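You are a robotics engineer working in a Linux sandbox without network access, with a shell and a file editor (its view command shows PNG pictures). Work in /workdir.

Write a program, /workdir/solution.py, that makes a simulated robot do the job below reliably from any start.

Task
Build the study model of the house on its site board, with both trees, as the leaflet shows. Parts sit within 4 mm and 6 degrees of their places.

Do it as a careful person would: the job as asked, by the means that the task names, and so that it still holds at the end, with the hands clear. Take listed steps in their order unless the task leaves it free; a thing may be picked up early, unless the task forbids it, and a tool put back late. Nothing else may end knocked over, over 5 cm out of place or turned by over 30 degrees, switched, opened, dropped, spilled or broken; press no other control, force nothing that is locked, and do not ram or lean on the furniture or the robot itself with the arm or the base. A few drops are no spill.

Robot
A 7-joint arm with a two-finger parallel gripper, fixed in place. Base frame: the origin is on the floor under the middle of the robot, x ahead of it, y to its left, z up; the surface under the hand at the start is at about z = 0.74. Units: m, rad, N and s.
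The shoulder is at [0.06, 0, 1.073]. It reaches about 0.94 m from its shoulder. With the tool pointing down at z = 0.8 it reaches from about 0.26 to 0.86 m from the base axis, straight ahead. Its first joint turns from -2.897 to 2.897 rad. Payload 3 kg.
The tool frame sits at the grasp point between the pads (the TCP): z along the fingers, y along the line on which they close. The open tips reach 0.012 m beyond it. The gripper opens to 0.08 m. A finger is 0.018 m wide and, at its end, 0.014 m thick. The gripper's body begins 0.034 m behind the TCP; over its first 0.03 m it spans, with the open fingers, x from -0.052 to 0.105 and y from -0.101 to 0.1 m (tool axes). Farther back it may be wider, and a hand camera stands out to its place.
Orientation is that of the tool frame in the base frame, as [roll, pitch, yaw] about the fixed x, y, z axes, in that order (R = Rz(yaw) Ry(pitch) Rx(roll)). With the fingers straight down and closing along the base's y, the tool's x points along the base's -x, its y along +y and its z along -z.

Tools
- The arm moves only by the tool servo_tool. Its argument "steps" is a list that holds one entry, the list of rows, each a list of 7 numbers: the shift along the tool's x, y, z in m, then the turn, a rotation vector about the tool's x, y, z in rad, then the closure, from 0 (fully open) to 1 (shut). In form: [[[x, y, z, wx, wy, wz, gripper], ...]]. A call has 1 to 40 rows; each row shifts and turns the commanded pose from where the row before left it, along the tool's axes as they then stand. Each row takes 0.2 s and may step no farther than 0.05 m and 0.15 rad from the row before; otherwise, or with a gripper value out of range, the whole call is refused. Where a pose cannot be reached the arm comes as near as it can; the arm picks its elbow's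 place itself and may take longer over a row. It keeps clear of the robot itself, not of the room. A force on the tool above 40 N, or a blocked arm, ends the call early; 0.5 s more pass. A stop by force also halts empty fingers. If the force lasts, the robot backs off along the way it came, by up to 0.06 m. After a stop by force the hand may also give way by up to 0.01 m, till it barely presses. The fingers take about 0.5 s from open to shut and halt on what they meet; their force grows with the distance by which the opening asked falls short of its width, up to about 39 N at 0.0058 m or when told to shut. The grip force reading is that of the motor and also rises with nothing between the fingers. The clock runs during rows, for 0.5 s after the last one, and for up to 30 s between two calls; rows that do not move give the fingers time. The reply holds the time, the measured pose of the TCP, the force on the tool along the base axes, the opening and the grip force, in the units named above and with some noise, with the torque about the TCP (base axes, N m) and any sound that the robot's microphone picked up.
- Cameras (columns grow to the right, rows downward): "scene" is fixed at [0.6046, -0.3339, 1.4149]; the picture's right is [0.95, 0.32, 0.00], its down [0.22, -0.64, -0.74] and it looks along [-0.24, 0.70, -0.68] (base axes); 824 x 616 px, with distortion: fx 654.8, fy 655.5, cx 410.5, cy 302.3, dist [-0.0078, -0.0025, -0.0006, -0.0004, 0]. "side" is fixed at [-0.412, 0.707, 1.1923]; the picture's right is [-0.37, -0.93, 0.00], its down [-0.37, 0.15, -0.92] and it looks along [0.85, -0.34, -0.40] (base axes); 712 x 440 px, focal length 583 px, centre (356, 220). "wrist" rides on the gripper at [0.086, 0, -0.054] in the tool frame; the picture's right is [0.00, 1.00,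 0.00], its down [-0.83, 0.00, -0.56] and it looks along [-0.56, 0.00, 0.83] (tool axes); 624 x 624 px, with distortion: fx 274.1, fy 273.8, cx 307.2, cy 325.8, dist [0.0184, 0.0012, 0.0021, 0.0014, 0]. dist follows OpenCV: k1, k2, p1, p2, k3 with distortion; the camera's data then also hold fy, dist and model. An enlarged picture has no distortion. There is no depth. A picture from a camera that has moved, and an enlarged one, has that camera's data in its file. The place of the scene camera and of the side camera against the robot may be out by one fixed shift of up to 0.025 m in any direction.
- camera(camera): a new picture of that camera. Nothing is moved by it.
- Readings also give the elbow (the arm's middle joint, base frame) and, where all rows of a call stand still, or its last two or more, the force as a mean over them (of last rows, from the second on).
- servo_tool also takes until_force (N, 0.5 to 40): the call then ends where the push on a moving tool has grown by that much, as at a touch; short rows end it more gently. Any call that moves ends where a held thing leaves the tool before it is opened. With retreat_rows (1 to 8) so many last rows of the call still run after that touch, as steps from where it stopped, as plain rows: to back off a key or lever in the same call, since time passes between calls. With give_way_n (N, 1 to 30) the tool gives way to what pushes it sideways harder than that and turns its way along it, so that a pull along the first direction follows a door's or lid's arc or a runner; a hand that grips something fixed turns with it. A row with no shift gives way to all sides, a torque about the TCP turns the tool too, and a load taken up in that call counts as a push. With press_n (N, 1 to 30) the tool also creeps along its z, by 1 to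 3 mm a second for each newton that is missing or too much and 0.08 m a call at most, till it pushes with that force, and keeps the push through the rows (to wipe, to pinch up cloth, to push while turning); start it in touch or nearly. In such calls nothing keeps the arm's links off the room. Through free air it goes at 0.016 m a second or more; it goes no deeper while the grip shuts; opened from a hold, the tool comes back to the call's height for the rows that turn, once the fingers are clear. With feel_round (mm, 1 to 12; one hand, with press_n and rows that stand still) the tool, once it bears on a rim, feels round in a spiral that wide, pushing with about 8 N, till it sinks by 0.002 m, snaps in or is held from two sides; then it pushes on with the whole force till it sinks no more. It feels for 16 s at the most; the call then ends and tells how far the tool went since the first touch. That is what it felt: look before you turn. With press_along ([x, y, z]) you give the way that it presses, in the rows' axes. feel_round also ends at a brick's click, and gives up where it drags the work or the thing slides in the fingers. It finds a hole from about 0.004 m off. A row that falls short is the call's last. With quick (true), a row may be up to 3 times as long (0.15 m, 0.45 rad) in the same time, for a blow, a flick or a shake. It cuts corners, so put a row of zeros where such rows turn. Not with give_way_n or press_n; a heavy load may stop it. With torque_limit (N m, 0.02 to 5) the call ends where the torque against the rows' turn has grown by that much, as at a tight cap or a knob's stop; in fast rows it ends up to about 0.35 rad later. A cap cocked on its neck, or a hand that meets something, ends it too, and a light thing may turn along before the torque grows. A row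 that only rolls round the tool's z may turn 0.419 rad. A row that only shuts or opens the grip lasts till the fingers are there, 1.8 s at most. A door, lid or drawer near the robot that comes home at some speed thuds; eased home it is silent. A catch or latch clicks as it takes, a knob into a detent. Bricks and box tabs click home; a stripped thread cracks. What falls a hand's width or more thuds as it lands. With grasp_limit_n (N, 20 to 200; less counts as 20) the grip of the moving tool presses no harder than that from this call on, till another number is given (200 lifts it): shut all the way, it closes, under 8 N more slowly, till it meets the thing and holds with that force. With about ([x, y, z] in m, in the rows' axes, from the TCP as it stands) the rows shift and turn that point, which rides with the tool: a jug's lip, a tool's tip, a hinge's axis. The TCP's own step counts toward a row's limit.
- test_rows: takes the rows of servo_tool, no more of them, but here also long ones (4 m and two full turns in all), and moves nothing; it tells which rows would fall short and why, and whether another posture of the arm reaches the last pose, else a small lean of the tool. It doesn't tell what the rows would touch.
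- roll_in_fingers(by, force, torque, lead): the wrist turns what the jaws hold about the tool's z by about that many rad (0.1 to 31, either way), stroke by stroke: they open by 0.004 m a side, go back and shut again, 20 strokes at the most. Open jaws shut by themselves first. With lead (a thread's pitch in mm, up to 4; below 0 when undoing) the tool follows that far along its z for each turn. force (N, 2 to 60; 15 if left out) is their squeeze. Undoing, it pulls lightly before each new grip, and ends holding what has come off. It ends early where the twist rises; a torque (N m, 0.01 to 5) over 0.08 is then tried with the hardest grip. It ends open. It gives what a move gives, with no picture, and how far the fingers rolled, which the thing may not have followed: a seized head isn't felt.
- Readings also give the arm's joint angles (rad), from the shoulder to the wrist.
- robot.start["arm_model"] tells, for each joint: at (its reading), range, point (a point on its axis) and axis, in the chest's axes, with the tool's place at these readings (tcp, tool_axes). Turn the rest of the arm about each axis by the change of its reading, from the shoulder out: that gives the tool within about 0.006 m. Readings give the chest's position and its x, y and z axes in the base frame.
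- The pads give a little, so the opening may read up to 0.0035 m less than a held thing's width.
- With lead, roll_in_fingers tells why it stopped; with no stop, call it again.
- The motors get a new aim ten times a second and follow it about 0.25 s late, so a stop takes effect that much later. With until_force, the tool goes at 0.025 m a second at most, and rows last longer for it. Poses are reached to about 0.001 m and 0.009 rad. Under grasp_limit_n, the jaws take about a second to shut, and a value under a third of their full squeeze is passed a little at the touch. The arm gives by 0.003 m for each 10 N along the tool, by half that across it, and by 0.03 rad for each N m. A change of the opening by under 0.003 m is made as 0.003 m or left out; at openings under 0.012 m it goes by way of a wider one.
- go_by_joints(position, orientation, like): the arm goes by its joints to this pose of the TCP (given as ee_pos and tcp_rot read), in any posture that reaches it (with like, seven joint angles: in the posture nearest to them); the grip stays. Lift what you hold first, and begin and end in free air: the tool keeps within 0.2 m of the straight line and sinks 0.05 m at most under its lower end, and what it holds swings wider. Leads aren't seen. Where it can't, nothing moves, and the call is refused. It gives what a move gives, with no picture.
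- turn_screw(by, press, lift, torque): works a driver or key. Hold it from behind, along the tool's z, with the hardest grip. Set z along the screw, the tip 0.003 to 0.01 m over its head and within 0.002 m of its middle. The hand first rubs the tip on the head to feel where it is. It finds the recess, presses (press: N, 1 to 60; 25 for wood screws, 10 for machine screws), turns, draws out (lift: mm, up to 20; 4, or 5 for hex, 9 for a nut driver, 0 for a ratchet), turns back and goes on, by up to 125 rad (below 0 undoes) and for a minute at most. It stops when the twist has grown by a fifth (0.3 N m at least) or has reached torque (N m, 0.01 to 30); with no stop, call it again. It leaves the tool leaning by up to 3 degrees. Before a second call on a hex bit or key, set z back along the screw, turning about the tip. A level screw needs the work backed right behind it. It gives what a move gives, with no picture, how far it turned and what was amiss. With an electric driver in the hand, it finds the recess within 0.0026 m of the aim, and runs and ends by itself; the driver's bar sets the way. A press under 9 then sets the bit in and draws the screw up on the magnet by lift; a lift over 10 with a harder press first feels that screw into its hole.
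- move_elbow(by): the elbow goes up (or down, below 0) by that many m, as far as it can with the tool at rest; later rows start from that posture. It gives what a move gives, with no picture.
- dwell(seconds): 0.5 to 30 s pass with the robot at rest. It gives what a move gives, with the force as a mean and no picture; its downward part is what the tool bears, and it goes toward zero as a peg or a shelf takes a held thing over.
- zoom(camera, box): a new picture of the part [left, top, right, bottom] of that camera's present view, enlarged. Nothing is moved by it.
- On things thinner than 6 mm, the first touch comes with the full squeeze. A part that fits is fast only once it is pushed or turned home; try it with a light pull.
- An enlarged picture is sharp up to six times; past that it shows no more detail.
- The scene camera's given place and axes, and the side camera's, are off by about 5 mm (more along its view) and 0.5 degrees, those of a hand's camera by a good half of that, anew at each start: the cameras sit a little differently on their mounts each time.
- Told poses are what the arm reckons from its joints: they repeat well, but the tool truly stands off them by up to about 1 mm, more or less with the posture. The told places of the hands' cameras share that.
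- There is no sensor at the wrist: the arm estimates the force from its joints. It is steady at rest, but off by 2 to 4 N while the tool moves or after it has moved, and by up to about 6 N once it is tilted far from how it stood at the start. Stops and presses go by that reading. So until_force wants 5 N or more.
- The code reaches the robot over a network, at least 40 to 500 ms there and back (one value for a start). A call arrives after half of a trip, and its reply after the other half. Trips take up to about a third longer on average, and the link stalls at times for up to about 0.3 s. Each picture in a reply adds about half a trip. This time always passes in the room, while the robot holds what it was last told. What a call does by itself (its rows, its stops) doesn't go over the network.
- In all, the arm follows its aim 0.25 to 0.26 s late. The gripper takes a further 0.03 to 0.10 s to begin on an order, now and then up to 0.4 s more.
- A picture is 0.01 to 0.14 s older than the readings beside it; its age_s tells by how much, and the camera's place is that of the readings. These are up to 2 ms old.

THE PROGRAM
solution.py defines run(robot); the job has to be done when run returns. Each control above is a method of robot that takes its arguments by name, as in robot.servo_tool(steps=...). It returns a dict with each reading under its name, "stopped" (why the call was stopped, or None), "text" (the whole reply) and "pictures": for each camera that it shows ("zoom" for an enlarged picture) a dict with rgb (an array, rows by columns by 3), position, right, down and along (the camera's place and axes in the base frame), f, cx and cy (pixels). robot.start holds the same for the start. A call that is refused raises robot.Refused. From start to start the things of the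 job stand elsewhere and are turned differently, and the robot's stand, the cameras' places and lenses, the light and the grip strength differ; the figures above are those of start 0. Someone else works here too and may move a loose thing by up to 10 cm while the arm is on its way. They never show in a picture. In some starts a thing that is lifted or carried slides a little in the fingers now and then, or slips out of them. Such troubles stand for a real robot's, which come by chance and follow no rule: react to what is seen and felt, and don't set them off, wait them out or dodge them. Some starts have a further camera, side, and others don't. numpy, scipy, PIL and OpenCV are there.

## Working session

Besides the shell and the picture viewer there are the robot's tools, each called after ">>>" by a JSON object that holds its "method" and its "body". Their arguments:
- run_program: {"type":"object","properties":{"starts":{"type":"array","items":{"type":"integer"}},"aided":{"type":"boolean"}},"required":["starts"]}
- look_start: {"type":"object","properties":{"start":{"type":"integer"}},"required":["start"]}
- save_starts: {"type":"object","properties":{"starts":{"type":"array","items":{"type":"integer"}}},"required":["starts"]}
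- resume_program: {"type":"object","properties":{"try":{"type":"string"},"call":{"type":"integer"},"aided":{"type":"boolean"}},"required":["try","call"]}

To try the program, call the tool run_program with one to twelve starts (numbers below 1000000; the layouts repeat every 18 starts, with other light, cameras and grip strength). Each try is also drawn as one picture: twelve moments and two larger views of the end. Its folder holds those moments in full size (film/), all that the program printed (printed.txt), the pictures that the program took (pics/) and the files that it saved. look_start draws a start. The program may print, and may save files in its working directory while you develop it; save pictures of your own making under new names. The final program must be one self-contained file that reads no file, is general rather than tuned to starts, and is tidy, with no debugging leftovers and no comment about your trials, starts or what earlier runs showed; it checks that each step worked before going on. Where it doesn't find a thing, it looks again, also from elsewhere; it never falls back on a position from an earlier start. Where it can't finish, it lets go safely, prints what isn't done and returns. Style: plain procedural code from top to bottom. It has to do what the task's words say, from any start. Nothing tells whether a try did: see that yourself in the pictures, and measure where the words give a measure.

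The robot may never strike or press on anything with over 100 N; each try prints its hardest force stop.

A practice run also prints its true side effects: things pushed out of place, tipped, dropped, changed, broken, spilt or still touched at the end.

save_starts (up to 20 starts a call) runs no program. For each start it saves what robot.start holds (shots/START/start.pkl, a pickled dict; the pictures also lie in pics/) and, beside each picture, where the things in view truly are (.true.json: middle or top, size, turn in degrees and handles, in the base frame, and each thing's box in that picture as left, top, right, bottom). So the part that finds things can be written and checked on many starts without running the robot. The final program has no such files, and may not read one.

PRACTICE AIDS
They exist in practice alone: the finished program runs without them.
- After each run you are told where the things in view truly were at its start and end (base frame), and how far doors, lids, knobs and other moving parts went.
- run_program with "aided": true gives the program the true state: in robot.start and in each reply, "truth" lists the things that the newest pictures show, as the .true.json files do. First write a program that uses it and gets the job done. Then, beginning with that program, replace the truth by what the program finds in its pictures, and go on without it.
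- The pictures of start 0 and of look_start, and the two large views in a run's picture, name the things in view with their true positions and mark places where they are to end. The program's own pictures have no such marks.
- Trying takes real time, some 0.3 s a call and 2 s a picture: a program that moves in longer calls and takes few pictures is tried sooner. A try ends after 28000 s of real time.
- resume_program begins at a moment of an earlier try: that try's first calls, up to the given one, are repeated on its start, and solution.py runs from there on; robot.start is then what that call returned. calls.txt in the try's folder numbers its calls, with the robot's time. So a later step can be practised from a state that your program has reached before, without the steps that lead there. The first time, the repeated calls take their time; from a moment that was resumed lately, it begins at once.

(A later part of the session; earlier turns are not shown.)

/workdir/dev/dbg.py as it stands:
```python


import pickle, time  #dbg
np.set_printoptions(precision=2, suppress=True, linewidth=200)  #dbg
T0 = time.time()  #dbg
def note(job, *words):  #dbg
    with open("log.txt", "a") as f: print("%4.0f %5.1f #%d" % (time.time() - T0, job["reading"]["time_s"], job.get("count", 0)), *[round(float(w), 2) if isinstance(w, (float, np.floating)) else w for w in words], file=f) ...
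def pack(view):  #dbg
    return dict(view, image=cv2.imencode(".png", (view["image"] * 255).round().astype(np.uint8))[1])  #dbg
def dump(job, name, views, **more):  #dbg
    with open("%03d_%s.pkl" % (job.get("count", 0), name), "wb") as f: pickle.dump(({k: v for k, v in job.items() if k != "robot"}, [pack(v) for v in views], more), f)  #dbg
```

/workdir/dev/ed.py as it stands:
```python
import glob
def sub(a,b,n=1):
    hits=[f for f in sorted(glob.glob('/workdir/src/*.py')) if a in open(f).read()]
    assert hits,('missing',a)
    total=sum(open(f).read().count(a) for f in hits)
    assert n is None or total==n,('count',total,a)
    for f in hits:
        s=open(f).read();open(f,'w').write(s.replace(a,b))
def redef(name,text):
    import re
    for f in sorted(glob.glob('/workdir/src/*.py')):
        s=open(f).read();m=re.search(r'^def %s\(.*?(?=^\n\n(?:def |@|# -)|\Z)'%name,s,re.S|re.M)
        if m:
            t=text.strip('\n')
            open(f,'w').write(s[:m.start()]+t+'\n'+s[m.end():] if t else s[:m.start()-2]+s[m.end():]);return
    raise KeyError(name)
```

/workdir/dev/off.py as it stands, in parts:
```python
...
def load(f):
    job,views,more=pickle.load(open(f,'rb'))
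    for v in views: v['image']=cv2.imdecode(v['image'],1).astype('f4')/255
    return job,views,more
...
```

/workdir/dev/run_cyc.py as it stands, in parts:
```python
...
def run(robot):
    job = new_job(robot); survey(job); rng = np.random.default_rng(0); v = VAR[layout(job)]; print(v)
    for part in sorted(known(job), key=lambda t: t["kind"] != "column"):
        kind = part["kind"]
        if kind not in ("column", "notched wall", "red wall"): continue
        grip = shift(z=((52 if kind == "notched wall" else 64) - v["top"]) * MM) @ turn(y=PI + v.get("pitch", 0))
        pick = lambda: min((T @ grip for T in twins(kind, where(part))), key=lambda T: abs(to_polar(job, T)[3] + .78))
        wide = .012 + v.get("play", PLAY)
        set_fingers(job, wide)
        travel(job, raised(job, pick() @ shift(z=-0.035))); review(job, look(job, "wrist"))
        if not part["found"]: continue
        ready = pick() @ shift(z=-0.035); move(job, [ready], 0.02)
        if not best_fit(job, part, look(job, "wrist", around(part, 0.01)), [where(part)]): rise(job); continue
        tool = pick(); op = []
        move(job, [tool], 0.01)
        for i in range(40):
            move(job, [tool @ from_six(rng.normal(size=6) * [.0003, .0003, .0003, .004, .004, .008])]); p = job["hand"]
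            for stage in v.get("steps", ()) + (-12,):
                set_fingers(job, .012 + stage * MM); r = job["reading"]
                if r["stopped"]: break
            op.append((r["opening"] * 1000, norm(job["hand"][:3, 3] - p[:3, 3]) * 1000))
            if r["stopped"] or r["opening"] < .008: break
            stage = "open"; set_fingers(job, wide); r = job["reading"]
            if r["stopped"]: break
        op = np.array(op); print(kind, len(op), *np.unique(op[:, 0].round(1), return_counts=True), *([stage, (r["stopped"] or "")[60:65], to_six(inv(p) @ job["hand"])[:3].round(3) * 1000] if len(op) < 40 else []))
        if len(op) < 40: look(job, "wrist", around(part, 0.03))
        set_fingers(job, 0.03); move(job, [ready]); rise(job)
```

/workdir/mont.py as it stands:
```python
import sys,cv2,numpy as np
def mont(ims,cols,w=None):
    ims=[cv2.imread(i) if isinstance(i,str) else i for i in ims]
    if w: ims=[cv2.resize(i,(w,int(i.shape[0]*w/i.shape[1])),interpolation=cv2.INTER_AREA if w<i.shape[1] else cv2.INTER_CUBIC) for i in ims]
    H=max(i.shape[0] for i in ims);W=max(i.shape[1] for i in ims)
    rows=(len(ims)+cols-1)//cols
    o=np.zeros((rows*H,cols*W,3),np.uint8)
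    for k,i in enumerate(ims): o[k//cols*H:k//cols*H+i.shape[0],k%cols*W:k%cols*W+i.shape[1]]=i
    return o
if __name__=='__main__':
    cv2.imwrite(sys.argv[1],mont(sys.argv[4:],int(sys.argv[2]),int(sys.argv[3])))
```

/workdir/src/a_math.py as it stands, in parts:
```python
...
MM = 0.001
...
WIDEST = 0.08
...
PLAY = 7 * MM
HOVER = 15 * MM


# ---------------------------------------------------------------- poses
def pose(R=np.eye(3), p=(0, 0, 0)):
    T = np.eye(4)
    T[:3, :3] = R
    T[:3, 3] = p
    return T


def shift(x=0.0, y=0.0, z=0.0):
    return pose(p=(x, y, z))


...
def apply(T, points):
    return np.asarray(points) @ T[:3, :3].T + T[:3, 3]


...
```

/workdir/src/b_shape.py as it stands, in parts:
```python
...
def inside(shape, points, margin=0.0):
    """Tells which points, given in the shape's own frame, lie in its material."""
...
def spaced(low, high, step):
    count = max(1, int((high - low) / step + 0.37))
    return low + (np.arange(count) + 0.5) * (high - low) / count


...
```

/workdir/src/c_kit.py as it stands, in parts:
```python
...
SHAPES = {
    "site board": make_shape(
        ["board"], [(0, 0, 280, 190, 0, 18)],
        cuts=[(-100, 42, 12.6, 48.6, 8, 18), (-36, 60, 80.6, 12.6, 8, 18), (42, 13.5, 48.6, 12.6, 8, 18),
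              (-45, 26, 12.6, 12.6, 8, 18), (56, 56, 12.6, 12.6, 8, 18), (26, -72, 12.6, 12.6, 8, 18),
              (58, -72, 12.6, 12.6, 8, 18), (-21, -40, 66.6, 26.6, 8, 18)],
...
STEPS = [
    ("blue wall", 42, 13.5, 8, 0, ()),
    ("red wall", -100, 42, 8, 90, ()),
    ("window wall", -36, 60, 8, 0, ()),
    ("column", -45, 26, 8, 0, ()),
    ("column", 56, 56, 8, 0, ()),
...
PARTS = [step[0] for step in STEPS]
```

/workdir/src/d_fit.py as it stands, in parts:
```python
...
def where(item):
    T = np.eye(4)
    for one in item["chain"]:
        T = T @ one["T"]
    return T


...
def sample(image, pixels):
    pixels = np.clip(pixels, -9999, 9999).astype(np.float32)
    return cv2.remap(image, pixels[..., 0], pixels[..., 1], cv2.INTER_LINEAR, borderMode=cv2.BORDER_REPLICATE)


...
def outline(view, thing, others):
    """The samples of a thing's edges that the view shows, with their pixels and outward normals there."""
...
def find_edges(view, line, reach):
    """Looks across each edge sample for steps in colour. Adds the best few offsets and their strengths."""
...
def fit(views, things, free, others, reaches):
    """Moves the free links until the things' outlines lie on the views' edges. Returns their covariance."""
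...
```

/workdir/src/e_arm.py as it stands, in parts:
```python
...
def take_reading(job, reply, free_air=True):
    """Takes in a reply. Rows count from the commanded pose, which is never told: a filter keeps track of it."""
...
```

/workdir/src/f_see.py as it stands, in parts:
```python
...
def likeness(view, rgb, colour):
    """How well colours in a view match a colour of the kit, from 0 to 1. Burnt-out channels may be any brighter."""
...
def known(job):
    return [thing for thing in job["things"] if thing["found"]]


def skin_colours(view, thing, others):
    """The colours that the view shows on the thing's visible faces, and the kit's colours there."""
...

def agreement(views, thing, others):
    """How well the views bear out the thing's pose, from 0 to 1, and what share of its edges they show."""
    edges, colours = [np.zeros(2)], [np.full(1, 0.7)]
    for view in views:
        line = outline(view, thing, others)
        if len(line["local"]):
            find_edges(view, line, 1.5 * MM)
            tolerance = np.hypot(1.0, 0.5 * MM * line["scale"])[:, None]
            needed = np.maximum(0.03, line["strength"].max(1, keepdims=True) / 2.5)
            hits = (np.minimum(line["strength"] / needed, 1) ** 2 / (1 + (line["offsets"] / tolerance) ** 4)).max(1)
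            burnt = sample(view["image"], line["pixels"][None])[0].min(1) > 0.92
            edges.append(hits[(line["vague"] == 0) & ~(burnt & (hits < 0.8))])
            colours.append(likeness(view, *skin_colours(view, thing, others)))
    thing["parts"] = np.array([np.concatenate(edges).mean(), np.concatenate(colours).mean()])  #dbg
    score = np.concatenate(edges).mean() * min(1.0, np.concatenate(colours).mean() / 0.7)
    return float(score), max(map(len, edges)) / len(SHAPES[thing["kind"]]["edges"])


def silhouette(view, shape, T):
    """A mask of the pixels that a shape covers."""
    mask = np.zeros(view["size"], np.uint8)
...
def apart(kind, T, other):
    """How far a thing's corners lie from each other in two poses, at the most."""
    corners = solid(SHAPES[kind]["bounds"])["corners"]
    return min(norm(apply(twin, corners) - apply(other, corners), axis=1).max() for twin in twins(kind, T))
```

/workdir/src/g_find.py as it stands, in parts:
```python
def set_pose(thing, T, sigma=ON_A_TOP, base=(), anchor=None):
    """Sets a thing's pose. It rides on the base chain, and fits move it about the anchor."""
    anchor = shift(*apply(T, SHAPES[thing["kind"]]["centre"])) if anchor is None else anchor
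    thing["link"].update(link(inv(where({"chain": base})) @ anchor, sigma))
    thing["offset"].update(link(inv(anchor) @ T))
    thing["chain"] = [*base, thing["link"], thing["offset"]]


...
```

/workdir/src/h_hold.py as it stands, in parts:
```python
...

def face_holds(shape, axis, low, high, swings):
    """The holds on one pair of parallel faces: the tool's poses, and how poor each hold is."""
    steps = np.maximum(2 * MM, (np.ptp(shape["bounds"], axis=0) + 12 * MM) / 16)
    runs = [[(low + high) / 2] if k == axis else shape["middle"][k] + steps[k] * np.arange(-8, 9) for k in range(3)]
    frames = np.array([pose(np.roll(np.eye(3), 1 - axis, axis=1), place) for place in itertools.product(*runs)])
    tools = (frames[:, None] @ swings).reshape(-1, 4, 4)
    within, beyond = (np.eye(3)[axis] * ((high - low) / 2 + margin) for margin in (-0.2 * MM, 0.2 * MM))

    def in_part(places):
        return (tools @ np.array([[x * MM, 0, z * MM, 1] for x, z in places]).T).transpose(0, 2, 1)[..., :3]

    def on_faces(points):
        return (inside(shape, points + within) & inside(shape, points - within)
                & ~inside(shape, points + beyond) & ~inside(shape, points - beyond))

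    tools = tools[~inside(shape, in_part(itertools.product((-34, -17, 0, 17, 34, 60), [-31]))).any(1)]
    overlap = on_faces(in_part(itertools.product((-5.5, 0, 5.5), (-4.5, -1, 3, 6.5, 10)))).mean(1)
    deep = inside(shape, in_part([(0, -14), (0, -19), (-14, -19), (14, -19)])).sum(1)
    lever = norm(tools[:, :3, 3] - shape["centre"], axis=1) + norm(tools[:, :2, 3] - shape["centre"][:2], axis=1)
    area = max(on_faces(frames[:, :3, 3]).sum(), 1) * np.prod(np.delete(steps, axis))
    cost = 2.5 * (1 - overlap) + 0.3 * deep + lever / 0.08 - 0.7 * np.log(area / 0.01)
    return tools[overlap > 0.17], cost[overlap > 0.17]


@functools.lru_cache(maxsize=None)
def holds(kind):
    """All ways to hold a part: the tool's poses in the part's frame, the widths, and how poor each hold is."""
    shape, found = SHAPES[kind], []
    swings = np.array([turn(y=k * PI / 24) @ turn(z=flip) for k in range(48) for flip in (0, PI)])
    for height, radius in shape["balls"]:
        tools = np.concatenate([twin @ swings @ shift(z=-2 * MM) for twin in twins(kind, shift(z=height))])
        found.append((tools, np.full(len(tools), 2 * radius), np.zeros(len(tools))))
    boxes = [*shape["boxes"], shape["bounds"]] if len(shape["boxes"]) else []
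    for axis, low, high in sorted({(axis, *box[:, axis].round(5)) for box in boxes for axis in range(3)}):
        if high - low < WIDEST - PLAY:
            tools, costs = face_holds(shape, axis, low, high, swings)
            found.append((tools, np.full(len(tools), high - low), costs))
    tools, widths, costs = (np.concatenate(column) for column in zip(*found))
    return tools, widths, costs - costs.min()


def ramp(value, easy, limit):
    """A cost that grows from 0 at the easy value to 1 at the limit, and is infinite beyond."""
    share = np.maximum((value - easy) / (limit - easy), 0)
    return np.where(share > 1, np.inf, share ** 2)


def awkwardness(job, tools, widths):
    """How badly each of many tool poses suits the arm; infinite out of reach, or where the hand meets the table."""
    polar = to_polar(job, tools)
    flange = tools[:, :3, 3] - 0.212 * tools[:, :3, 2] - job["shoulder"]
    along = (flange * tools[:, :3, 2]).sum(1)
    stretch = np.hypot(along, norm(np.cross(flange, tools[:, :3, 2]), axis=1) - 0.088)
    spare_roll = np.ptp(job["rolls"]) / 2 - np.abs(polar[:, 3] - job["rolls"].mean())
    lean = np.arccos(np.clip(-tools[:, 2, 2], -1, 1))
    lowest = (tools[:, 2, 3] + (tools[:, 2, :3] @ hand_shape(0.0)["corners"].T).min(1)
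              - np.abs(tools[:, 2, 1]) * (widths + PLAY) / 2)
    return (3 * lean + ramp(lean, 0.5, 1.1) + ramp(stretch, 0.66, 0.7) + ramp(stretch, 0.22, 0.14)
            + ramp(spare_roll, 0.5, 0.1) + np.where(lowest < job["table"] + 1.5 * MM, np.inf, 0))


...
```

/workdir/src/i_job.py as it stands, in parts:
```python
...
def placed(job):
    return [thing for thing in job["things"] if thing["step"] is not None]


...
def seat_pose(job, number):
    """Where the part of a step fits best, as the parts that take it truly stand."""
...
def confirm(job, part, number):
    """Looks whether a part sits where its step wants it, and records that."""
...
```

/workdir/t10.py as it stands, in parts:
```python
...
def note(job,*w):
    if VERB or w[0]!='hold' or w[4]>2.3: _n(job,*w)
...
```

View /workdir/start0/pics/000_scene.png

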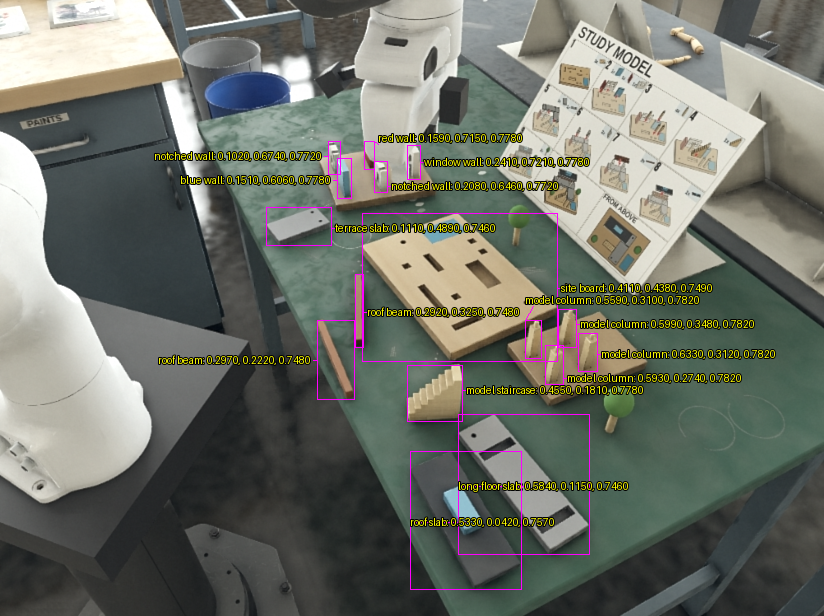

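```bash
cd /workdir && ls runs | tail -30; ls runs/015_start17 | head -20; ls runs/015_start17/film; du -sh runs; df -h . | tail -1; cat t10.py t12.py v1.py t9.py
```

```text
009_start0
010_start0
011_start0
012_start2
012_start5
013_start0
013_start1
013_start10
013_start13
013_start15
013_start17
013_start3
013_start4
013_start7
013_start8
015_start10
015_start17
016_start10
017_start10
018_start10
019_start10
020_start10
021_start0
021_start10
022_start0
022_start10
022_start13
022_start17
022_start5
022_start8
011_calib.pkl
017_survey.pkl
022_ready.pkl
027_gauge.pkl
030_gauge.pkl
032_confirm.pkl
035_ready.pkl
040_gauge.pkl
043_gauge.pkl
045_confirm.pkl
048_ready.pkl
053_gauge.pkl
056_gauge.pkl
059_gauge.pkl
062_gauge.pkl
064_confirm.pkl
067_ready.pkl
072_gauge.pkl
075_gauge.pkl
078_gauge.pkl
00_0s.png
01_64s.png
02_107s.png
03_168s.png
04_261s.png
05_407s.png
06_560s.png
07_767s.png
08_948s.png
09_1166s.png
10_1363s.png
11_1602s.png
1.7G	runs
/dev/vda        252G  3.4G   78G   5% /
exec(open('dev/off.py').read())
def in_reach(*a): return True
_n=note
def note(job,*w):
    if VERB or w[0]!='hold' or w[4]>2.3: _n(job,*w)
VERB=True
for s in map(int,sys.argv[1:]):
    job,V,_=load(f'dev/lab{s}.pkl');print('start',s)
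    for t in job['things']: t['step']=None
    for n,st in enumerate(STEPS):
        try: part=[t for t in known(job) if t['kind']==st[0] and t['step'] is None][0];t0=time.time()
        except IndexError: continue
        h=choose_hold(job,part,twins(st[0],seat_pose(job,n)))
        if time.time()-t0>1.5: print('   slow',time.time()-t0)
        set_pose(part,seat_pose(job,n));part['step']=n
    VERB=False
exec(open('dev/off.py').read())
for run_ in sys.argv[1:]:
  done=set()
  for f in sorted(glob.glob(f'runs/{run_}/*gauge.pkl')):
    job,V,m=pickle.load(open(f,'rb'))
    if m['number'] in done: continue
    done.add(m['number']);job,V,m=load(f);part=job['held'];hand=job['hand_link']['T'];N=hand@inv(part['nominal']);K=known(job)
    set_pose(part,N,(1.5*MM,.5*MM,.5*MM,.01,.004,.02),[job['hand_link']],hand);fit(V[:1],[part],[part['link']],K,(2,1.2));T0=where(part);s0=agreement(V[:1],part,K)[0]
    set_pose(part,T0,(4*MM,.5*MM,4*MM,.01,.15,.02),[job['hand_link']],hand);C=fit(V[:1],[part],[part['link']],K,(2,1.2,1.2));T1=where(part);s1=agreement(V[:1],part,K)[0]
    foot=lambda T:apply(inv(hand),T[:3,3])*1000
    print(f[-13:-10],part['kind'][:8],'tight',to_six(inv(hand)@T0@part['nominal'])*1000,'%.2f %.2f'%(s0,s1),'loose foot',foot(T1)-foot(T0),'pitch %.0f'%(rotvec(inv(hand)@T1@inv(T0)@hand)[1]*1000),'sd',np.sqrt(np.diag(C))[[0,2,4]]*1000)
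exec(open('dev/off.py').read())
ims=[]
for f in sys.argv[2:]:
    f,_,sel=f.partition(':')
    job,V,m=load(glob.glob(f'runs/{sys.argv[1]}/{f}*.pkl')[0])
    for i,v in enumerate(V):
        if sel and str(i) not in sel: continue
        K=known(job);ims.append(draw(v,K))
for i,im in enumerate(ims): cv2.imwrite(f'/tmp/v{i}.png',im)
os.system('python3 mont.py /tmp/o.png %d 620 '%min(len(ims),2 if len(ims)==4 else 3)+' '.join(f'/tmp/v{i}.png' for i in range(len(ims))))
exec(open('dev/off.py').read())
def note(*a): pass
for s in map(int,sys.argv[1:]):
    job,V,_=load(f'dev/lab{s}.pkl');ref=[(t['kind'],where(t)) for t in known(job)];t0=time.time()
    for v in V: v['cast']=colour_cast(v['image']);v['robot'][0]=(hand_shape(.08),)+v['robot'][0][1:]
    for t in job['things'][1:]: t['found']=False;t['chain']=[]
    o=[];job['top']=job['shoulder'][:2]+ring(16)[:,:2];find_top(job,V);o.append('top %.2f'%cv2.contourArea(job['top'].astype('f4')))
    for t in job['things'][1:]:
        find(job,t,V)
        e=min([apart(t['kind'],where(t),T)*1000 for k,T in ref if k==t['kind']],default=-1) if t['found'] else 999
        if t['kind']=='leaflet': o.append('leaflet %s %.0f %.2f %s'%(where(t)[:2,3],np.degrees(yaw_of(where(t))),t['score'],(agreement(best_views(V,t,[],3),t,[]),t['parts'])[1]))
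        elif e>1.5 or t['score']<.8: o.append('%s e%.1f s%.2f'%(t['kind'],e,t['score']))
    print(s,'%.0fs'%(time.time()-t0),'; '.join(o))
```

```bash
cd /workdir && ./lg 015_start17 | cut -c1-230 | sed -n 26,75p; ./lg 015_start17 | grep -E "hold|confirm" | cut -c1-170
```

```text
 57 37.5 #19 side [7.85 -11.36 -6.27 3.84 -2.85 3.69] [1.]
 57 37.5 #19 === step 0 blue wall 1
 57 37.5 #19 hold blue wall 1 1 0.0 at [0. 0. 51.] w 12.0 pick [0.43 -1.05 0. 0. ] put [0.51 -1.88 -0. -0. ]
 62 65.4 #22 fit blue wall [0.98] [459.54 164.65 ..]
 64 68.8 #22 closed 12.0 21.8 [0.0, -1.4, -0.3] [0.53 0.57 0.4 -0.41 -0. 1.8 ]
 67 71.6 #23 grip [0.94] [0.98 0.67] [-0.39 0.09 -0.43 -0.29 3.84 4.48]
 67 71.6 #23 hold blue wall 1 1 0.01 at [0.39 0.1 50.57] w 12.0 pick [0.43 -1.06 0. -0. ] put [0.51 1.25 0. -0. ]
 74 78.6 #24 grip [0.98] [0.98 0.92] [-0.3 0.14 -0.45 -2.02 3.29 3.14]
 77 80.7 #25 grip [0.98] [0.98 0.91] [-0.31 0.16 -0.43 -2.27 5.16 2.22]
 78 80.7 #27 gauge [-0.51 0.4 14.9 0.81 4.29 0.86] board [0.3 0.03 0.09] hand [0.31 -0.07 -0.34 -0.56 -0.72 -0.19] [0.98 0.95 0.98 0.99 0.98 1. ]
 83 85.9 #27 settle 3 [-0.04 0.02 0.03]
 83 85.9 #28 grip [0.98] [0.98 0.92] [-0.29 0.21 -0.45 -2.61 4.53 0.12]
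 85 85.9 #30 gauge [0.16 -0.08 14.8 0.33 3.81 1.62] board [-0. 0.02 0.07] hand [0.3 -0.07 -0.3 -0.69 -0.62 -0.02] [0.98 0.95 0.97 0.98 0.98 1. ]
 92 94.3 #30 lower 14.8 left 0.15 2.4:[-0.04 -0. -1.55] F-1 4.8:[0.06 -0. -4.15] F-2 7.2:[0.16 0.2 -6.65] F-1 9.6:[0.36 -0.1 -9.35] F-0 12.0:[-0.04 -0. -11.45] F-1 14.4:[0.06 -0. -14.05] F-1 16.8:[0.16 -0.2 -14.65] F3
 96 97.8 #32 confirm 0 True [0.99 0.98] [0.01 0.17 0.81]
 96 97.8 #32 === step 1 red wall 1
 97 99.2 #32 hold red wall 1 1 0.0 at [0. 0. 51.] w 12.0 pick [0.54 -0.98 0. 0. ] put [0.51 -0.03 -0. 0. ]
 103 109.1 #35 fit red wall [0.97] [539.19 239.26 ..]
 105 112.4 #35 closed 12.0 22.8 [0.6, -0.4, 0.9] [0.92 0.47 -0.3 -0.41 -3. -4.06]
 109 115.1 #36 grip [0.81 0.81 0.74..] [0.97 0.61] [0.19 0.05 0.7 -3.03 -25.86 6.28]
 109 115.1 #36 hold red wall 1 1 0.08 at [-0.21 0.05 51.7 ] w 12.0 pick [0.53 -0.99 0. -0.01] put [0.51 -0.03 0. 0.03]
 113 119.8 #37 grip [0.98] [0.98 0.98] [-0.58 0.11 0.32 -2.44 5.07 4.44]
 116 121.9 #38 grip [0.97] [0.97 0.97] [-0.73 0.14 0.33 -2.32 8.35 3.1 ]
 118 121.9 #40 gauge [-0.54 0.69 14.56 3.21 0.54 4.32] board [-0.06 0.05 -0.05] hand [-0.03 -0.04 -0.08 0.68 -0.35 -0.15] [0.97 0.96 0.98 0.99 0.99 0.99]
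 127 133.0 #40 settle 7 [0.05 0.14 0.11]
 127 133.0 #41 grip [0.97] [0.97 0.96] [-0.71 0.23 0.29 -3.34 9.24 -1.5 ]
 129 133.0 #43 gauge [0.1 0.1 14.82 2.94 0.76 5.46] board [-0.04 -0.02 -0.02] hand [-0.09 -0.01 -0.4 0.76 -0.37 -0.18] [0.97 0.96 0.98 0.99 0.99 0.99]
 136 141.1 #43 lower 14.82 left 0.34 2.4:[0.06 0.07 -2.28] F0 4.8:[-0.04 -0.23 -4.68] F-0 7.2:[0.16 -0.23 -6.58] F1 9.6:[-0.14 -0.23 -9.28] F-1 12.0:[-0.24 -0.03 -11.58] F0 14.4:[-0.14 -0.33 -13.88] F0 16.8:[-0.04 -0.13 -14.48] F4
 140 144.5 #45 confirm 1 True [0.95 0.99] [0.01 -0.31 2.52]
 140 144.5 #45 === step 2 window wall 1
 141 145.8 #45 hold window wall 1 1 0.02 at [0. 0. 51.] w 12.0 pick [0.58 -1.11 0. 0. ] put [0.53 -1.72 -0. -0. ]
 146 153.1 #48 fit window wall [0.99] [603.56 189.18 ..]
 148 156.5 #48 closed 12.0 22.2 [0.4, 0.9, -0.3] [0.58 -0.01 -0.6 -0.6 5. 1.21]
 151 159.2 #49 grip [0.97] [0.97 0.92] [-0.35 0.18 0.16 -2.79 -8. 0.46]
 152 159.2 #49 hold window wall 1 1 0.03 at [0.35 0.18 51.16] w 12.0 pick [0.58 -1.11 0. 0. ] put [0.53 -1.72 0. 0.01]
 155 162.4 #50 grip [0.97] [0.97 0.87] [-0.33 0.23 0.16 -3.05 -8.97 -0.16]
 158 164.4 #51 grip [0.97] [0.97 0.75] [-0.32 0.23 0.16 -3.33 -9.38 -0.52]
 160 164.4 #53 gauge [0.5 0.9 14.94 0.85 -5.03 -3.67] board [0.07 0.08 0.1 ] hand [-0.19 -0.07 -0.05 0.29 0.56 -0.39] [0.97 0.97 0.97 0.99 0.98 0.99]
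 169 174.3 #53 settle 6 [-0.06 0. 0.12]
 169 174.3 #54 grip [0.93] [0.93 0.76] [-0.59 0.21 0.17 -2.85 -0.18 -0.23]
 171 174.3 #56 gauge [-0.3 0.1 15.08 1.18 -4.27 2.23] board [0.04 0.02 0.04] hand [-0.2 -0.05 0.09 0.27 0.59 -0.43] [0.94 0.96 0.95 0.99 0.98 0.99]
 178 182.6 #56 settle 5 [0.01 -0.01 0.11]
 179 182.6 #57 grip [0.95] [0.95 0.8 ] [-0.6 0.21 0.23 -2.86 0.71 -0.06]
 181 182.6 #59 gauge [-0.07 0.27 15.25 0.91 -5.59 2.39] board [-0.09 -0.05 -0.08] hand [-0.21 -0.11 -0.14 0.12 0.6 -0.48] [0.95 0.97 0.98 0.98 0.99 0.99]
 187 189.4 #59 settle 4 [0.09 0.1 0.11]
 187 189.4 #60 grip [0.95] [0.95 0.74] [-0.6 0.2 0.2 -2.84 0.4 0.05]
 189 189.4 #62 gauge [0.18 0.08 15.02 1.16 -5.62 2. ] board [0.01 0.07 0.09] hand [-0.16 -0.1 -0.15 0.19 0.49 -0.43] [0.95 0.96 0.97 0.98 0.98 0.99]
 197 197.7 #62 lower 15.02 left 0.21 2.4:[-0.1 -0.07 -2.41] F0 4.9:[0.1 -0.37 -4.61] F2 7.3:[-0.2 -0.07 -6.91] F1 9.7:[0. -0.17 -9.01] F0 12.2:[-0.1 -0.07 -11.41] F0 14.6:[-0.3 -0.17 -14.31] F-0 17.0:[0.1 -0.57 -14.81] F3
 201 201.0 #64 confirm 2 True [0.99 0.89] [0.2 -0.08 2.62]
 201 201.0 #64 === step 3 column 1
 57 37.5 #19 hold blue wall 1 1 0.0 at [0. 0. 51.] w 12.0 pick [0.43 -1.05 0. 0. ] put [0.51 -1.88 -0. -0. ]
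 67 71.6 #23 hold blue wall 1 1 0.01 at [0.39 0.1 50.57] w 12.0 pick [0.43 -1.06 0. -0. ] put [0.51 1.25 0. -0. ]
 96 97.8 #32 confirm 0 True [0.99 0.98] [0.01 0.17 0.81]
 97 99.2 #32 hold red wall 1 1 0.0 at [0. 0. 51.] w 12.0 pick [0.54 -0.98 0. 0. ] put [0.51 -0.03 -0. 0. ]
 109 115.1 #36 hold red wall 1 1 0.08 at [-0.21 0.05 51.7 ] w 12.0 pick [0.53 -0.99 0. -0.01] put [0.51 -0.03 0. 0.03]
 140 144.5 #45 confirm 1 True [0.95 0.99] [0.01 -0.31 2.52]
 141 145.8 #45 hold window wall 1 1 0.02 at [0. 0. 51.] w 12.0 pick [0.58 -1.11 0. 0. ] put [0.53 -1.72 -0. -0. ]
 152 159.2 #49 hold window wall 1 1 0.03 at [0.35 0.18 51.16] w 12.0 pick [0.58 -1.11 0. 0. ] put [0.53 -1.72 0. 0.01]
 201 201.0 #64 confirm 2 True [0.99 0.89] [0.2 -0.08 2.62]
 202 202.4 #64 hold column 1 1 0.25 at [0. 0. 57.45] w 12.0 pick [0.54 -0.64 0. -0. ] put [0.5 -0.14 -0. 0. ]
 213 215.9 #68 hold column 1 1 0.12 at [0.23 -3.4 59.86] w 12.0 pick [0.54 -0.66 -0. 0. ] put [0.5 -0.14 0.02 -0.04]
 271 275.0 #83 confirm 3 True [0.93 0.98] [-0.19 -0.08 -13.2 ]
 272 276.4 #83 hold column 1 1 0.25 at [0. 0. 57.45] w 12.0 pick [0.58 -0.6 0. -0. ] put [0.55 -0.31 -0. 0. ]
 283 288.5 #87 hold column 1 2 0.0 at [0.15 0.6 57.91] w 12.0 pick [0.58 -0.6 -0. 0. ] put [0.55 -0.31 0. 0. ]
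 317 319.1 #99 confirm 4 True [0.94 0.94] [-0.04 0.11 -1.01]
 318 320.5 #99 hold column 1 1 0.25 at [0. 0. 57.45] w 12.0 pick [0.57 -0.72 0. -0. ] put [0.42 -0.34 -0. 0. ]
 328 332.3 #103 hold column 1 1 0.02 at [0.26 -2.24 62.75] w 12.0 pick [0.57 -0.72 -0. -0. ] put [0.42 -1.92 0. 0.01]
 363 362.4 #115 confirm 5 True [0.95 0.89] [-0. 0.24 2.74]
 364 363.9 #115 hold column 2 2 0.25 at [0. 0. 57.45] w 12.0 pick [0.61 0.89 -0. -0. ] put [0.43 1.16 0. 0. ]
 375 379.1 #119 hold column 1 1 0.08 at [1.11 -0.17 57.42] w 12.0 pick [0.62 0.89 0. 0. ] put [0.43 -1.98 0. 0.03]
 404 405.5 #128 confirm 6 True [0.95 0.87] [0.24 0.14 5.93]
 410 406.9 #128 hold staircase 5 1 0.44 at [19.5 0. 54.64] w 26.0 pick [0.73 0.6 0. 0. ] put [0.44 1.31 0. 0. ]
 421 425.8 #132 hold staircase 1 1 0.02 at [20.12 -0.18 53.52] w 26.0 pick [0.73 0.6 0. -0. ] put [0.44 1.31 -0. 0. ]
 485 480.8 #144 confirm 7 True [0.98 0.93] [-0.05 -0.06 -0.71]
 487 482.4 #144 hold long slab 6 2 2.05 at [0. 0. 14.] w 56.0 pick [0.52 0.66 0. 0. ] put [0.52 1.39 0. 0. ]
 496 495.9 #148 hold long slab 1 1 0.2 at [0.65 -0.18 13.22] w 56.0 pick [0.52 0.66 0.01 0. ] put [0.52 1.39 0. 0. ]
 534 539.1 #157 confirm 8 True [0.96 0.99] [-0.29 -0.15 1.14]
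 534 539.1 #157 hold terrace slab 10 10 2.33 at [0. 27.5 14. ] w 56.0 pick [0.42 -0.63 0. -0. ] put [0.49 -0.33 -0. 0. ]
 544 555.9 #161 hold terrace slab 1 1 0.03 at [0.13 26.83 13.93] w 56.0 pick [0.41 -0.62 0. -0. ] put [0.49 -0.33 0. 0. ]
 548 560.3 #162 hold terrace slab 1 1 0.4 at [0.35 27.64 14.95] w 56.0 pick [0.49 -0.33 0.01 0. ] put [0.49 -0.33 0.01 0.12]
 567 579.3 #171 confirm 9 True [0.97 1. ] [0.62 -0.32 -3.74]
 568 579.3 #171 hold notched wall 1 1 0.05 at [0. 0. 46.01] w 12.0 pick [0.49 -1.13 0. 0. ] put [0.51 -0.06 -0. 0. ]
 578 594.1 #175 hold notched wall 1 1 0.02 at [-0.56 0.17 46.66] w 12.0 pick [0.49 -1.13 0. -0. ] put [0.51 -0.06 -0.01 -0. ]
 601 611.8 #181 confirm 10 True [0.81 1. ] [0.05 -0.11 3.61]
 601 611.8 #181 hold notched wall 1 1 0.05 at [0. 0. 46.01] w 12.0 pick [0.48 -0.9 0. 0. ] put [0.53 -0.27 -0. 0. ]
 611 625.5 #185 hold notched wall 1 1 0.02 at [0.62 0.16 46.4 ] w 12.0 pick [0.48 -0.9 0. 0. ] put [0.53 -0.27 -0. 0. ]
 632 643.1 #191 confirm 11 True [0.81 1. ] [-0.37 0.02 1.5 ]
 633 643.1 #191 hold beam 2 1 0.54 at [0. 0. 14.] w 10.0 pick [0.33 0.98 0. -0. ] put [0.5 -1.74 -0. -0. ]
 642 656.8 #195 hold beam 1 1 0.12 at [0.68 0.04 16.29] w 10.0 pick [0.32 0.98 0. -0. ] put [0.5 1.41 -0. -0.04]
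 684 699.0 #207 confirm 12 True [0.95 0.99] [0.21 -0.11 -4. ]
 688 699.0 #207 hold beam 386 772 3.96 at [0. 0. 16.] w 10.0 pick [0.25 1.19 0. 0.26] put [0.53 -1.73 -0. 0.26]
 697 715.9 #211 hold beam 1 2 2.16 at [0.19 0.22 15.52] w 10.0 pick [0.24 1.2 0. 0.26] put [0.53 -1.72 0. 0.26]
 705 722.9 #212 hold beam 1 2 2.24 at [0.2 0.22 15.02] w 10.0 pick [0.53 -1.72 0. 0.25] put [0.53 -1.72 0. 0.28]
 744 754.1 #224 confirm 13 True [0.96 0.82] [0.2 -0.23 -5.54]
 745 754.1 #224 hold roof 1 1 1.49 at [0. 0. 22.44] w 56.0 pick [0.5 -2.61 -0. -0. ] put [0.52 1.41 0. 0. ]
 756 769.2 #228 hold roof 1 1 0.01 at [-0.64 -0.22 22.41] w 56.0 pick [0.5 -2.61 -0. -0. ] put [0.52 -1.73 0. 0. ]
 783 792.4 #237 confirm 14 True [0.97 0.91] [0.59 0.25 -5.13]
 794 792.4 #237 hold tree 111 1034 0.79 at [0.18 0.18 60.28] w 36.0 pick [0.65 1.43 -0. -0.13] put [0.55 -1.47 -0. -0.13]
 807 816.8 #241 hold tree 1 12 0.36 at [1.51 1.67 64.26] w 36.0 pick [0.65 1.43 0.01 -0.13] put [0.55 -1.48 -0. -0.12]
 870 872.7 #256 confirm 15 True [0.68 0.79] [-0.07 -0.02 -0.14]
 877 874.2 #256 hold tree 210 164 3.3 at [-1. 0. 60.03] w 36.0 pick [0.77 -0.63 -0. -0.52] put [0.41 0.51 -0. -0.52]
 889 891.3 #260 hold tree 1 1 1.48 at [0.79 -0.15 59.91] w 36.0 pick [0.77 -0.64 0. -0.52] put [0.41 0.51 0.01 -0.49]
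1583 1538.5 #441 hold tree 1 1 1.64 at [-4.34 -0.1 62.9 ] w 36.0 pick [0.41 0.5 0.03 -0.53] put [0.51 0.91 0.03 -0.54]
1598 1555.3 #442 hold tree 7 7 0.0 at [-0. -0. 60.3] w 36.0 pick [0.51 0.12 -0. -0. ] put [0.41 0.77 0. 0. ]
1605 1562.7 #445 hold tree 7 7 0.0 at [-0. -0. 60.3] w 36.0 pick [0.51 0.14 0. -0. ] put [0.41 0.77 0. 0. ]
1615 1574.0 #449 hold tree 1 11 0.1 at [1.74 1.53 58.14] w 36.0 pick [0.51 0.15 0. 0. ] put [0.41 -0.27 0.01 0.03]
1645 1599.3 #458 confirm 16 True [0.81 0.87] [0.21 -0.21 0.2 ]
```

View /workdir/runs/015_start17/film/11_1602s.png

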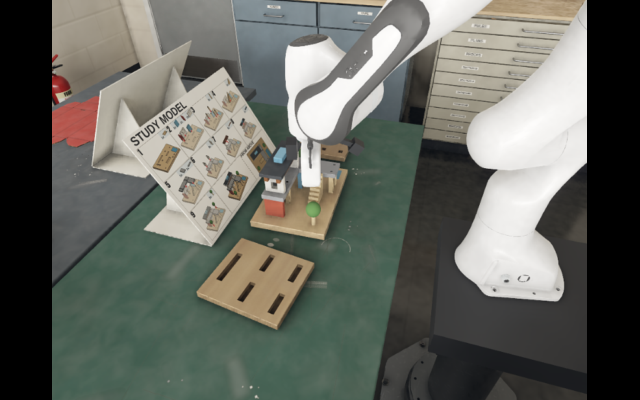

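```bash
cd /workdir && cp -r src src_bak2 && cat > /tmp/e1.py <<'EOF'
exec(open('/workdir/dev/ed.py').read())
redef('face_holds','''
def face_holds(shape, axis, low, high, swings):
    """The holds on one pair of parallel faces, which only the soft pads may touch: the tool's poses and their costs."""
    runs = [[(low + high) / 2] if k == axis else spaced(*shape["bounds"][:, k], MM) for k in range(3)]
    points = np.array(list(itertools.product(*runs)))

    def sides(margin):
        across = np.eye(3)[axis] * ((high - low) / 2 + margin)
        return inside(shape, points + across).astype(int) + inside(shape, points - across)

    points = points[sides(-2 * MM) > 0]
    faces = (sides(-0.2 * MM) == 2) & (sides(0.2 * MM) == 0)
    centre = np.where(np.arange(3) == axis, (low + high) / 2, shape["centre"])
    tools, overlaps = [], []
    for frame in pose(np.roll(np.eye(3), 1 - axis, axis=1), centre) @ swings:
        x, _, z = apply(inv(frame), points).T
        for side in np.arange(-12, 13) * max(2 * MM, np.abs(x).max() / 12):
            first = z[np.abs(x - side) < 10 * MM].min(initial=1)
            on_pad = z[faces & (np.abs(x - side) < 8 * MM)]
            for depth in first + np.array([1.5, -0.5, -2.5, -4.5]) * MM:
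                overlap = np.sum(on_pad < depth + 11.5 * MM) / PAD_AREA
                if overlap > 0.25:
                    tools.append(frame @ shift(side, 0, depth))
                    overlaps.append(overlap)
    tools = np.reshape(tools, (-1, 4, 4))
    lever = norm(tools[:, :3, 3] - shape["centre"], axis=1) + norm(tools[:, :2, 3] - shape["centre"][:2], axis=1)
    return tools, 2 * (1 - np.array(overlaps)) + lever / 0.08 - 0.7 * np.log(1 + faces.sum())
''')
sub('twin @ swings @ shift(z=-2 * MM)','twin @ swings @ shift(z=-5.5 * MM)')
sub('HOVER = 15 * MM\n','HOVER = 15 * MM\nPAD_AREA = 216\n')
redef('set_fingers','''
def set_fingers(job, *openings):
    """Takes the fingers through the openings. Tells whether that went without a stop."""
    rows = [[0.0] * 6 + [float(np.clip(1 - opening / WIDEST, 0, 1))] for opening in openings]
    job["closure"] = rows[-1][6]
    take_reading(job, job["robot"].servo_tool(steps=[rows]), free_air=False)
    if job["reading"]["stopped"]: note(job, "FINGER STOP", job["reading"]["stopped"])  #dbg
    return not job["reading"]["stopped"]
''')
sub('ramp(stretch, 0.66, 0.7)','ramp(stretch, 0.66, 0.715)')
EOF
python3 /tmp/e1.py; cat > t13.py <<'EOF'
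exec(open('dev/off.py').read())
for k in dict.fromkeys(PARTS):
    t0=time.time();g,w,c=holds(k);up=g[:,2,2]<-.999;i=np.flatnonzero(up)[np.argsort(c[up])[:6:2]]
    print(k,len(g),'%.1fs'%(time.time()-t0),[(g[j,:3,3]*1000,round(w[j]*1000),round(c[j],2)) for j in i])
EOF
python3 t13.py | sed 's/array//g; s/np.float64//g' | tr -s ' '; python3 t10.py 17 0 1 2 3 4 5 7 8 10 13 15 | tr -s ' ' | cut -c1-160; cat t11.py
```

```text
blue wall 17694 0.3s [(([-0., 0., 62.]), 12, (0.0)), (([ 2., 0., 62.]), 12, (0.03)), (([ 2., 0., 62.]), 12, (0.03))]
red wall 17694 0.3s [(([-0., 0., 62.]), 12, (0.0)), (([ 2., 0., 62.]), 12, (0.03)), (([ 2., 0., 62.]), 12, (0.03))]
window wall 11916 0.3s [(([-0., 0., 62.]), 12, (0.0)), (([-3.29, 0. , 62. ]), 12, (0.04)), (([-3.29, -0. , 62. ]), 12, (0.04))]
column 12388 0.4s [(([ 0. , 0. , 61.52]), 12, (0.56)), (([-0. , 0. , 61.52]), 12, (0.56)), (([-0. , 2. , 61.52]), 12, (0.58))]
staircase 12282 1.5s [(([-2.97, -0. , 49.13]), 26, (0.96)), (([ 3.59, 0. , 57.15]), 26, (1.0)), (([23.27, 0. , 74.2 ]), 26, (1.05))]
long slab 16824 0.7s [(([ 0.43, 0. , 10. ]), 56, (0.54)), (([-7.06, 0. , 10. ]), 56, (0.69)), (([-7.06, -0. , 10. ]), 56, (0.69))]
terrace slab 18078 0.6s [(([ 0. , 0.31, 10. ]), 56, (0.77)), (([ 0. , 4.38, 10. ]), 56, (0.84)), (([-0. , 4.38, 10. ]), 56, (0.84))]
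notched wall 14784 0.7s [(([-0. , 0. , 50.01]), 12, (0.05)), (([-2. , 0. , 50.01]), 12, (0.07)), (([-2. , -0. , 50.01]), 12, (0.07))]
beam 14096 0.6s [(([ 0., 0., 14.]), 10, (0.0)), (([ 5.96, 0. , 14. ]), 10, (0.11)), (([-5.96, 0. , 14. ]), 10, (0.11))]
roof 16590 1.3s [(([-0. , 0. , 18.3]), 56, (1.24)), (([-0. , 0. , 20.3]), 56, (1.27)), (([-0. , 0. , 22.3]), 56, (1.29))]
tree 2304 0.0s [(([-0. , 0. , 63.8]), 36, (0.0)), (([-0. , -0. , 63.8]), 36, (0.0)), (([-0. , -0. , 63.8]), 36, (0.0))]
start 17
 hold blue wall 1 1 0.0 at [-0. 0. 62.] w 12.0 pick [ 0.43 -1.06 0. 0. ] put [ 0.51 -1.89 -0. -0. ]
 hold red wall 1 1 0.0 at [-0. 0. 62.] w 12.0 pick [ 0.54 -0.98 -0. 0. ] put [ 0.51 -0.03 -0. 0. ]
 hold window wall 1 1 0.0 at [-0. 0. 62.] w 12.0 pick [ 0.58 -1.11 0. -0. ] put [ 0.53 -1.72 -0. -0. ]
 hold column 1 1 0.56 at [ 0. 0. 61.52] w 12.0 pick [ 0.54 -0.67 -0. 0. ] put [ 0.5 -0.14 -0. 0. ]
 hold column 1 1 0.56 at [ 0. 0. 61.52] w 12.0 pick [ 0.57 -0.74 0. 0. ] put [ 0.55 -0.31 -0. 0. ]
 hold column 1 1 0.56 at [ 0. 0. 61.52] w 12.0 pick [ 0.58 -0.61 0. -0. ] put [ 0.42 -0.34 -0. 0. ]
 hold column 2 2 0.56 at [-0. 0. 61.52] w 12.0 pick [ 0.61 0.89 0. -0. ] put [0.43 1.16 0. 0. ]
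 hold staircase 1 1 0.96 at [-2.97 0. 49.13] w 26.0 pick [0.71 0.61 0. 0. ] put [0.44 1.36 0. 0. ]
 hold long slab 12 4 1.41 at [ 0.43 0. 14. ] w 56.0 pick [ 0.52 0.66 0. -0. ] put [0.52 1.39 0. 0. ]
 hold terrace slab 21 21 1.89 at [-0. 28.78 14. ] w 56.0 pick [ 0.42 -0.62 -0. -0. ] put [ 0.49 -0.33 -0. 0. ]
 hold notched wall 1 1 0.05 at [-0. 0. 50.01] w 12.0 pick [ 0.49 -1.13 -0. -0. ] put [ 0.51 -0.06 -0. 0. ]
 hold notched wall 1 1 0.05 at [-0. 0. 50.01] w 12.0 pick [ 0.48 -0.9 0. -0. ] put [ 0.53 -0.27 -0. 0. ]
 hold beam 1 1 0.0 at [ 0. 0. 14.] w 10.0 pick [0.33 0.98 0. 0. ] put [0.5 1.4 0. 0. ]
 hold beam 162 324 1.59 at [ 0. 0. 14.] w 10.0 pick [0.24 1.19 0. 0. ] put [0.53 1.41 0. 0. ]
 hold roof 1 1 1.24 at [-0. 0. 18.3] w 56.0 pick [ 0.5 0.53 0. -0. ] put [0.52 1.41 0. 0. ]
 hold tree 11 40 0.17 at [-0. 0. 63.8] w 36.0 pick [ 0.77 -2.72 0. -0. ] put [ 0.55 -2. -0. -0. ]
 hold tree 4 4 0.0 at [-0. -0. 63.8] w 36.0 pick [ 0.65 -1.71 0. -0. ] put [ 0.41 0.77 -0. 0. ]
start 0
 hold beam 569 208 4.19 at [-37.17 0. 15.22] w 10.0 pick [ 0.38 -1.09 0. -0.13] put [ 0.5 -1.65 -0. -0.13]
 slow 1.8009178638458252
start 1
start 2
 NO HOLD staircase (1, 227) 208 0
start 3
 hold beam 578 122 2.78 at [29.79 0. 16. ] w 10.0 pick [ 0.47 -1.58 0. -0. ] put [ 0.67 -1.31 -0. 0. ]
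 slow 1.6946425437927246
 hold tree 2 7 2.53 at [-1.38 -0.37 63.61] w 36.0 pick [ 0.85 -0.08 -0. -0.26] put [ 0.6 0.23 0. -0.26]
start 4
 hold window wall 1 1 6.7 at [37.28 0. 65.83] w 12.0 pick [ 0.83 -1.25 -0. -0.65] put [ 0.59 -1.23 -0. -0.65]
start 5
start 7
 NO HOLD staircase (1, 279) 279 0
start 8
 hold terrace slab 46 23 2.85 at [ 0. -36.3 14. ] w 56.0 pick [ 0.53 -0.87 -0. 0. ] put [ 0.57 1.93 -0. 0. ]
start 10
 slow 1.5696868896484375
start 13
 slow 2.014294385910034
start 15
 hold window wall 1 1 2.64 at [33.33 0. 62.8 ] w 12.0 pick [ 0.82 -0.94 0. -0.13] put [ 0.64 -1.27 0. -0.13]
exec(open('dev/off.py').read())
for s in range(18):
    job=new_job(Fake(s));o=[]
    for k,T in truth(s):
        d=norm(T[:2,3]-job['shoulder'][:2])
        if d>.76 and k!='site board':
            g,w,c=holds(k);tools=T@g
            flange = tools[:, :3, 3] - 0.212 * tools[:, :3, 2] - job["shoulder"]
            along = (flange * tools[:, :3, 2]).sum(1)
            stretch = np.hypot(along, norm(np.cross(flange, tools[:, :3, 2]), axis=1) - 0.088)
            b=to_polar(job,T)[0]
            o.append('%s d%.3f rel%.0f'%(k,d,np.degrees(wrap(yaw_of(T)-b)))+''.join(' %.3f'%stretch[(c<1.5)&(tools[:,2,2]<-np.cos(l))].min() for l in (.01,.27,.53,.8)))
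    print(s,job['shoulder'],o)
print(Fake(0).start['arm_model'])
```

```bash
cd /workdir && cat > /tmp/e2.py <<'EOF'
exec(open('/workdir/dev/ed.py').read())
sub('np.array([1.5, -0.5, -2.5, -4.5]) * MM','np.array([1.5, -0.5, -2.5, -4.5, -6.5, -8]) * MM')
sub('if overlap > 0.25:','if overlap > 0.2:')
redef('agreement','''
def agreement(views, thing, others):
    """How well the views bear out the thing's pose, from 0 to 1, and what share of its edges they show."""
    edges, colours = [np.array([[0, 0.3]])], [np.full(1, 0.7)]
    for view in views:
        line = outline(view, thing, others)
        if len(line["local"]):
            find_edges(view, line, 1.5 * MM)
            tolerance = np.hypot(1.0, 0.5 * MM * line["scale"])[:, None]
            needed = np.maximum(0.03, line["strength"].max(1, keepdims=True) / 2.5)
            hits = (np.minimum(line["strength"] / needed, 1) ** 2 / (1 + (line["offsets"] / tolerance) ** 4)).max(1)
            burnt = sample(view["image"], line["pixels"][None])[0].min(1) > 0.92
            weights = np.maximum(np.bincount(line["edge"])[line["edge"]], 4) ** -0.5
            edges.append(np.c_[hits, weights][(line["vague"] == 0) & ~(burnt & (hits < 0.8))])
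            colours.append(likeness(view, *skin_colours(view, thing, others)))
    hits, weights = np.vstack(edges).T
    thing["parts"] = np.array([np.average(hits, weights=weights), np.concatenate(colours).mean()])  #dbg
    score = np.average(hits, weights=weights) * min(1.0, np.concatenate(colours).mean() / 0.7)
    return float(score), max(map(len, edges)) / len(SHAPES[thing["kind"]]["edges"])
''')
EOF
python3 /tmp/e2.py; cat > t14.py <<'EOF'
exec(open('dev/off.py').read())
for run_ in sys.argv[1:]:
  for f in sorted(glob.glob(f'runs/{run_}/*confirm.pkl')):
    job,V,m=load(f);n=m['number'];seat=seat_pose(job,n);board=job['board']
    part=min([t for t in job['things'] if t['kind']==STEPS[n][0] and t['chain']],key=lambda t:norm(where(t)[:3,3]-seat[:3,3]));K=known(job)
    free = [part["link"], board["link"], job["hand_link"]] + [view["chain"][1] for view in V[1:]]
    fit(V, [part, board] + placed(job), free, K, (2, 1.0));s0,seen=agreement(V,part,K);T0=where(part)
    set_pose(part,T0,(.005,.005,.005,.15,.15,.15));fit(V,[part],[part['link']],K,(7,4,2.5,1.5));s1=agreement(V,part,K)[0]
    print(f[-15:-12],part['kind'],'%.2f seen %.2f loose %.2f d %.1f'%(s0,seen,s1,apart(part['kind'],T0,where(part))*1000))
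EOF
python3 t14.py 015_start17 015_start10; python3 t9.py 0 1 2 4 10 17 | cut -c1-330
```

```text
032 blue wall 0.99 seen 0.44 loose 0.99 d 0.6
045 red wall 0.96 seen 0.44 loose 0.96 d 0.3
064 window wall 0.99 seen 0.28 loose 0.99 d 0.1
083 column 0.93 seen 0.30 loose 0.91 d 0.9
099 column 0.93 seen 0.29 loose 0.93 d 0.2
115 column 0.94 seen 0.30 loose 0.88 d 1.0
128 column 0.94 seen 0.30 loose 0.93 d 0.6
144 staircase 0.99 seen 0.33 loose 0.99 d 0.8
157 long slab 0.96 seen 0.62 loose 0.96 d 0.2
171 terrace slab 0.98 seen 0.47 loose 0.98 d 0.1
181 notched wall 0.80 seen 0.38 loose 0.97 d 1.6
191 notched wall 0.80 seen 0.43 loose 0.95 d 1.6
207 beam 0.93 seen 0.43 loose 0.99 d 0.8
224 beam 0.93 seen 0.39 loose 0.98 d 0.8
237 roof 0.94 seen 0.44 loose 0.98 d 0.6
256 tree 0.70 seen 0.09 loose 0.80 d 1.2
458 tree 0.84 seen 0.09 loose 0.84 d 0.7
032 blue wall 0.99 seen 0.44 loose 0.98 d 0.5
059 red wall 0.77 seen 0.44 loose 0.94 d 10.0
177 window wall 0.88 seen 0.22 loose 0.87 d 0.3
188 column 0.96 seen 0.30 loose 0.87 d 1.4
197 column 0.98 seen 0.28 loose 0.97 d 0.8
210 column 0.94 seen 0.30 loose 0.93 d 0.7
0 46s top 0.80; leaflet [0.54 0.65] -47 0.72 [0.72 0.83]; wall rack e999.0 s0.22; column rack e0.2 s0.79; red wall e0.2 s0.77; notched wall e13.8 s0.67; tree e2.6 s0.95
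1 49s top 1.89; leaflet [0.53 0.62] -46 0.70 [0.7  0.82]; column rack e0.1 s0.76; blue wall e147.7 s0.96; window wall e999.0 s0.45; column e3.0 s0.77; column e0.9 s0.77; column e0.8 s0.73; column e0.9 s0.73; staircase e892.1 s0.72; long slab e12.3 s0.82; terrace slab e999.0 s0.00; notched wall e2.4 s0.94; beam e0.2 s0.80; roof e
2 24s top 0.82; leaflet [0.65 0.56] -48 0.72 [0.72 0.82]; wall rack e0.2 s0.73; column rack e0.1 s0.78
4 39s top 0.76; leaflet [0.43 0.64] -42 0.72 [0.72 0.79]; wall rack e999.0 s0.29; column rack e0.1 s0.80; blue wall e0.2 s0.80; tree e1.6 s0.98
10 29s top 0.82; leaflet [0.67 0.47] -43 0.73 [0.73 0.79]; wall rack e0.6 s0.62; column rack e0.2 s0.73
17 21s top 0.81; leaflet [ 0.68 -0.08] -90 0.82 [0.82 0.79]; wall rack e0.1 s0.77
```

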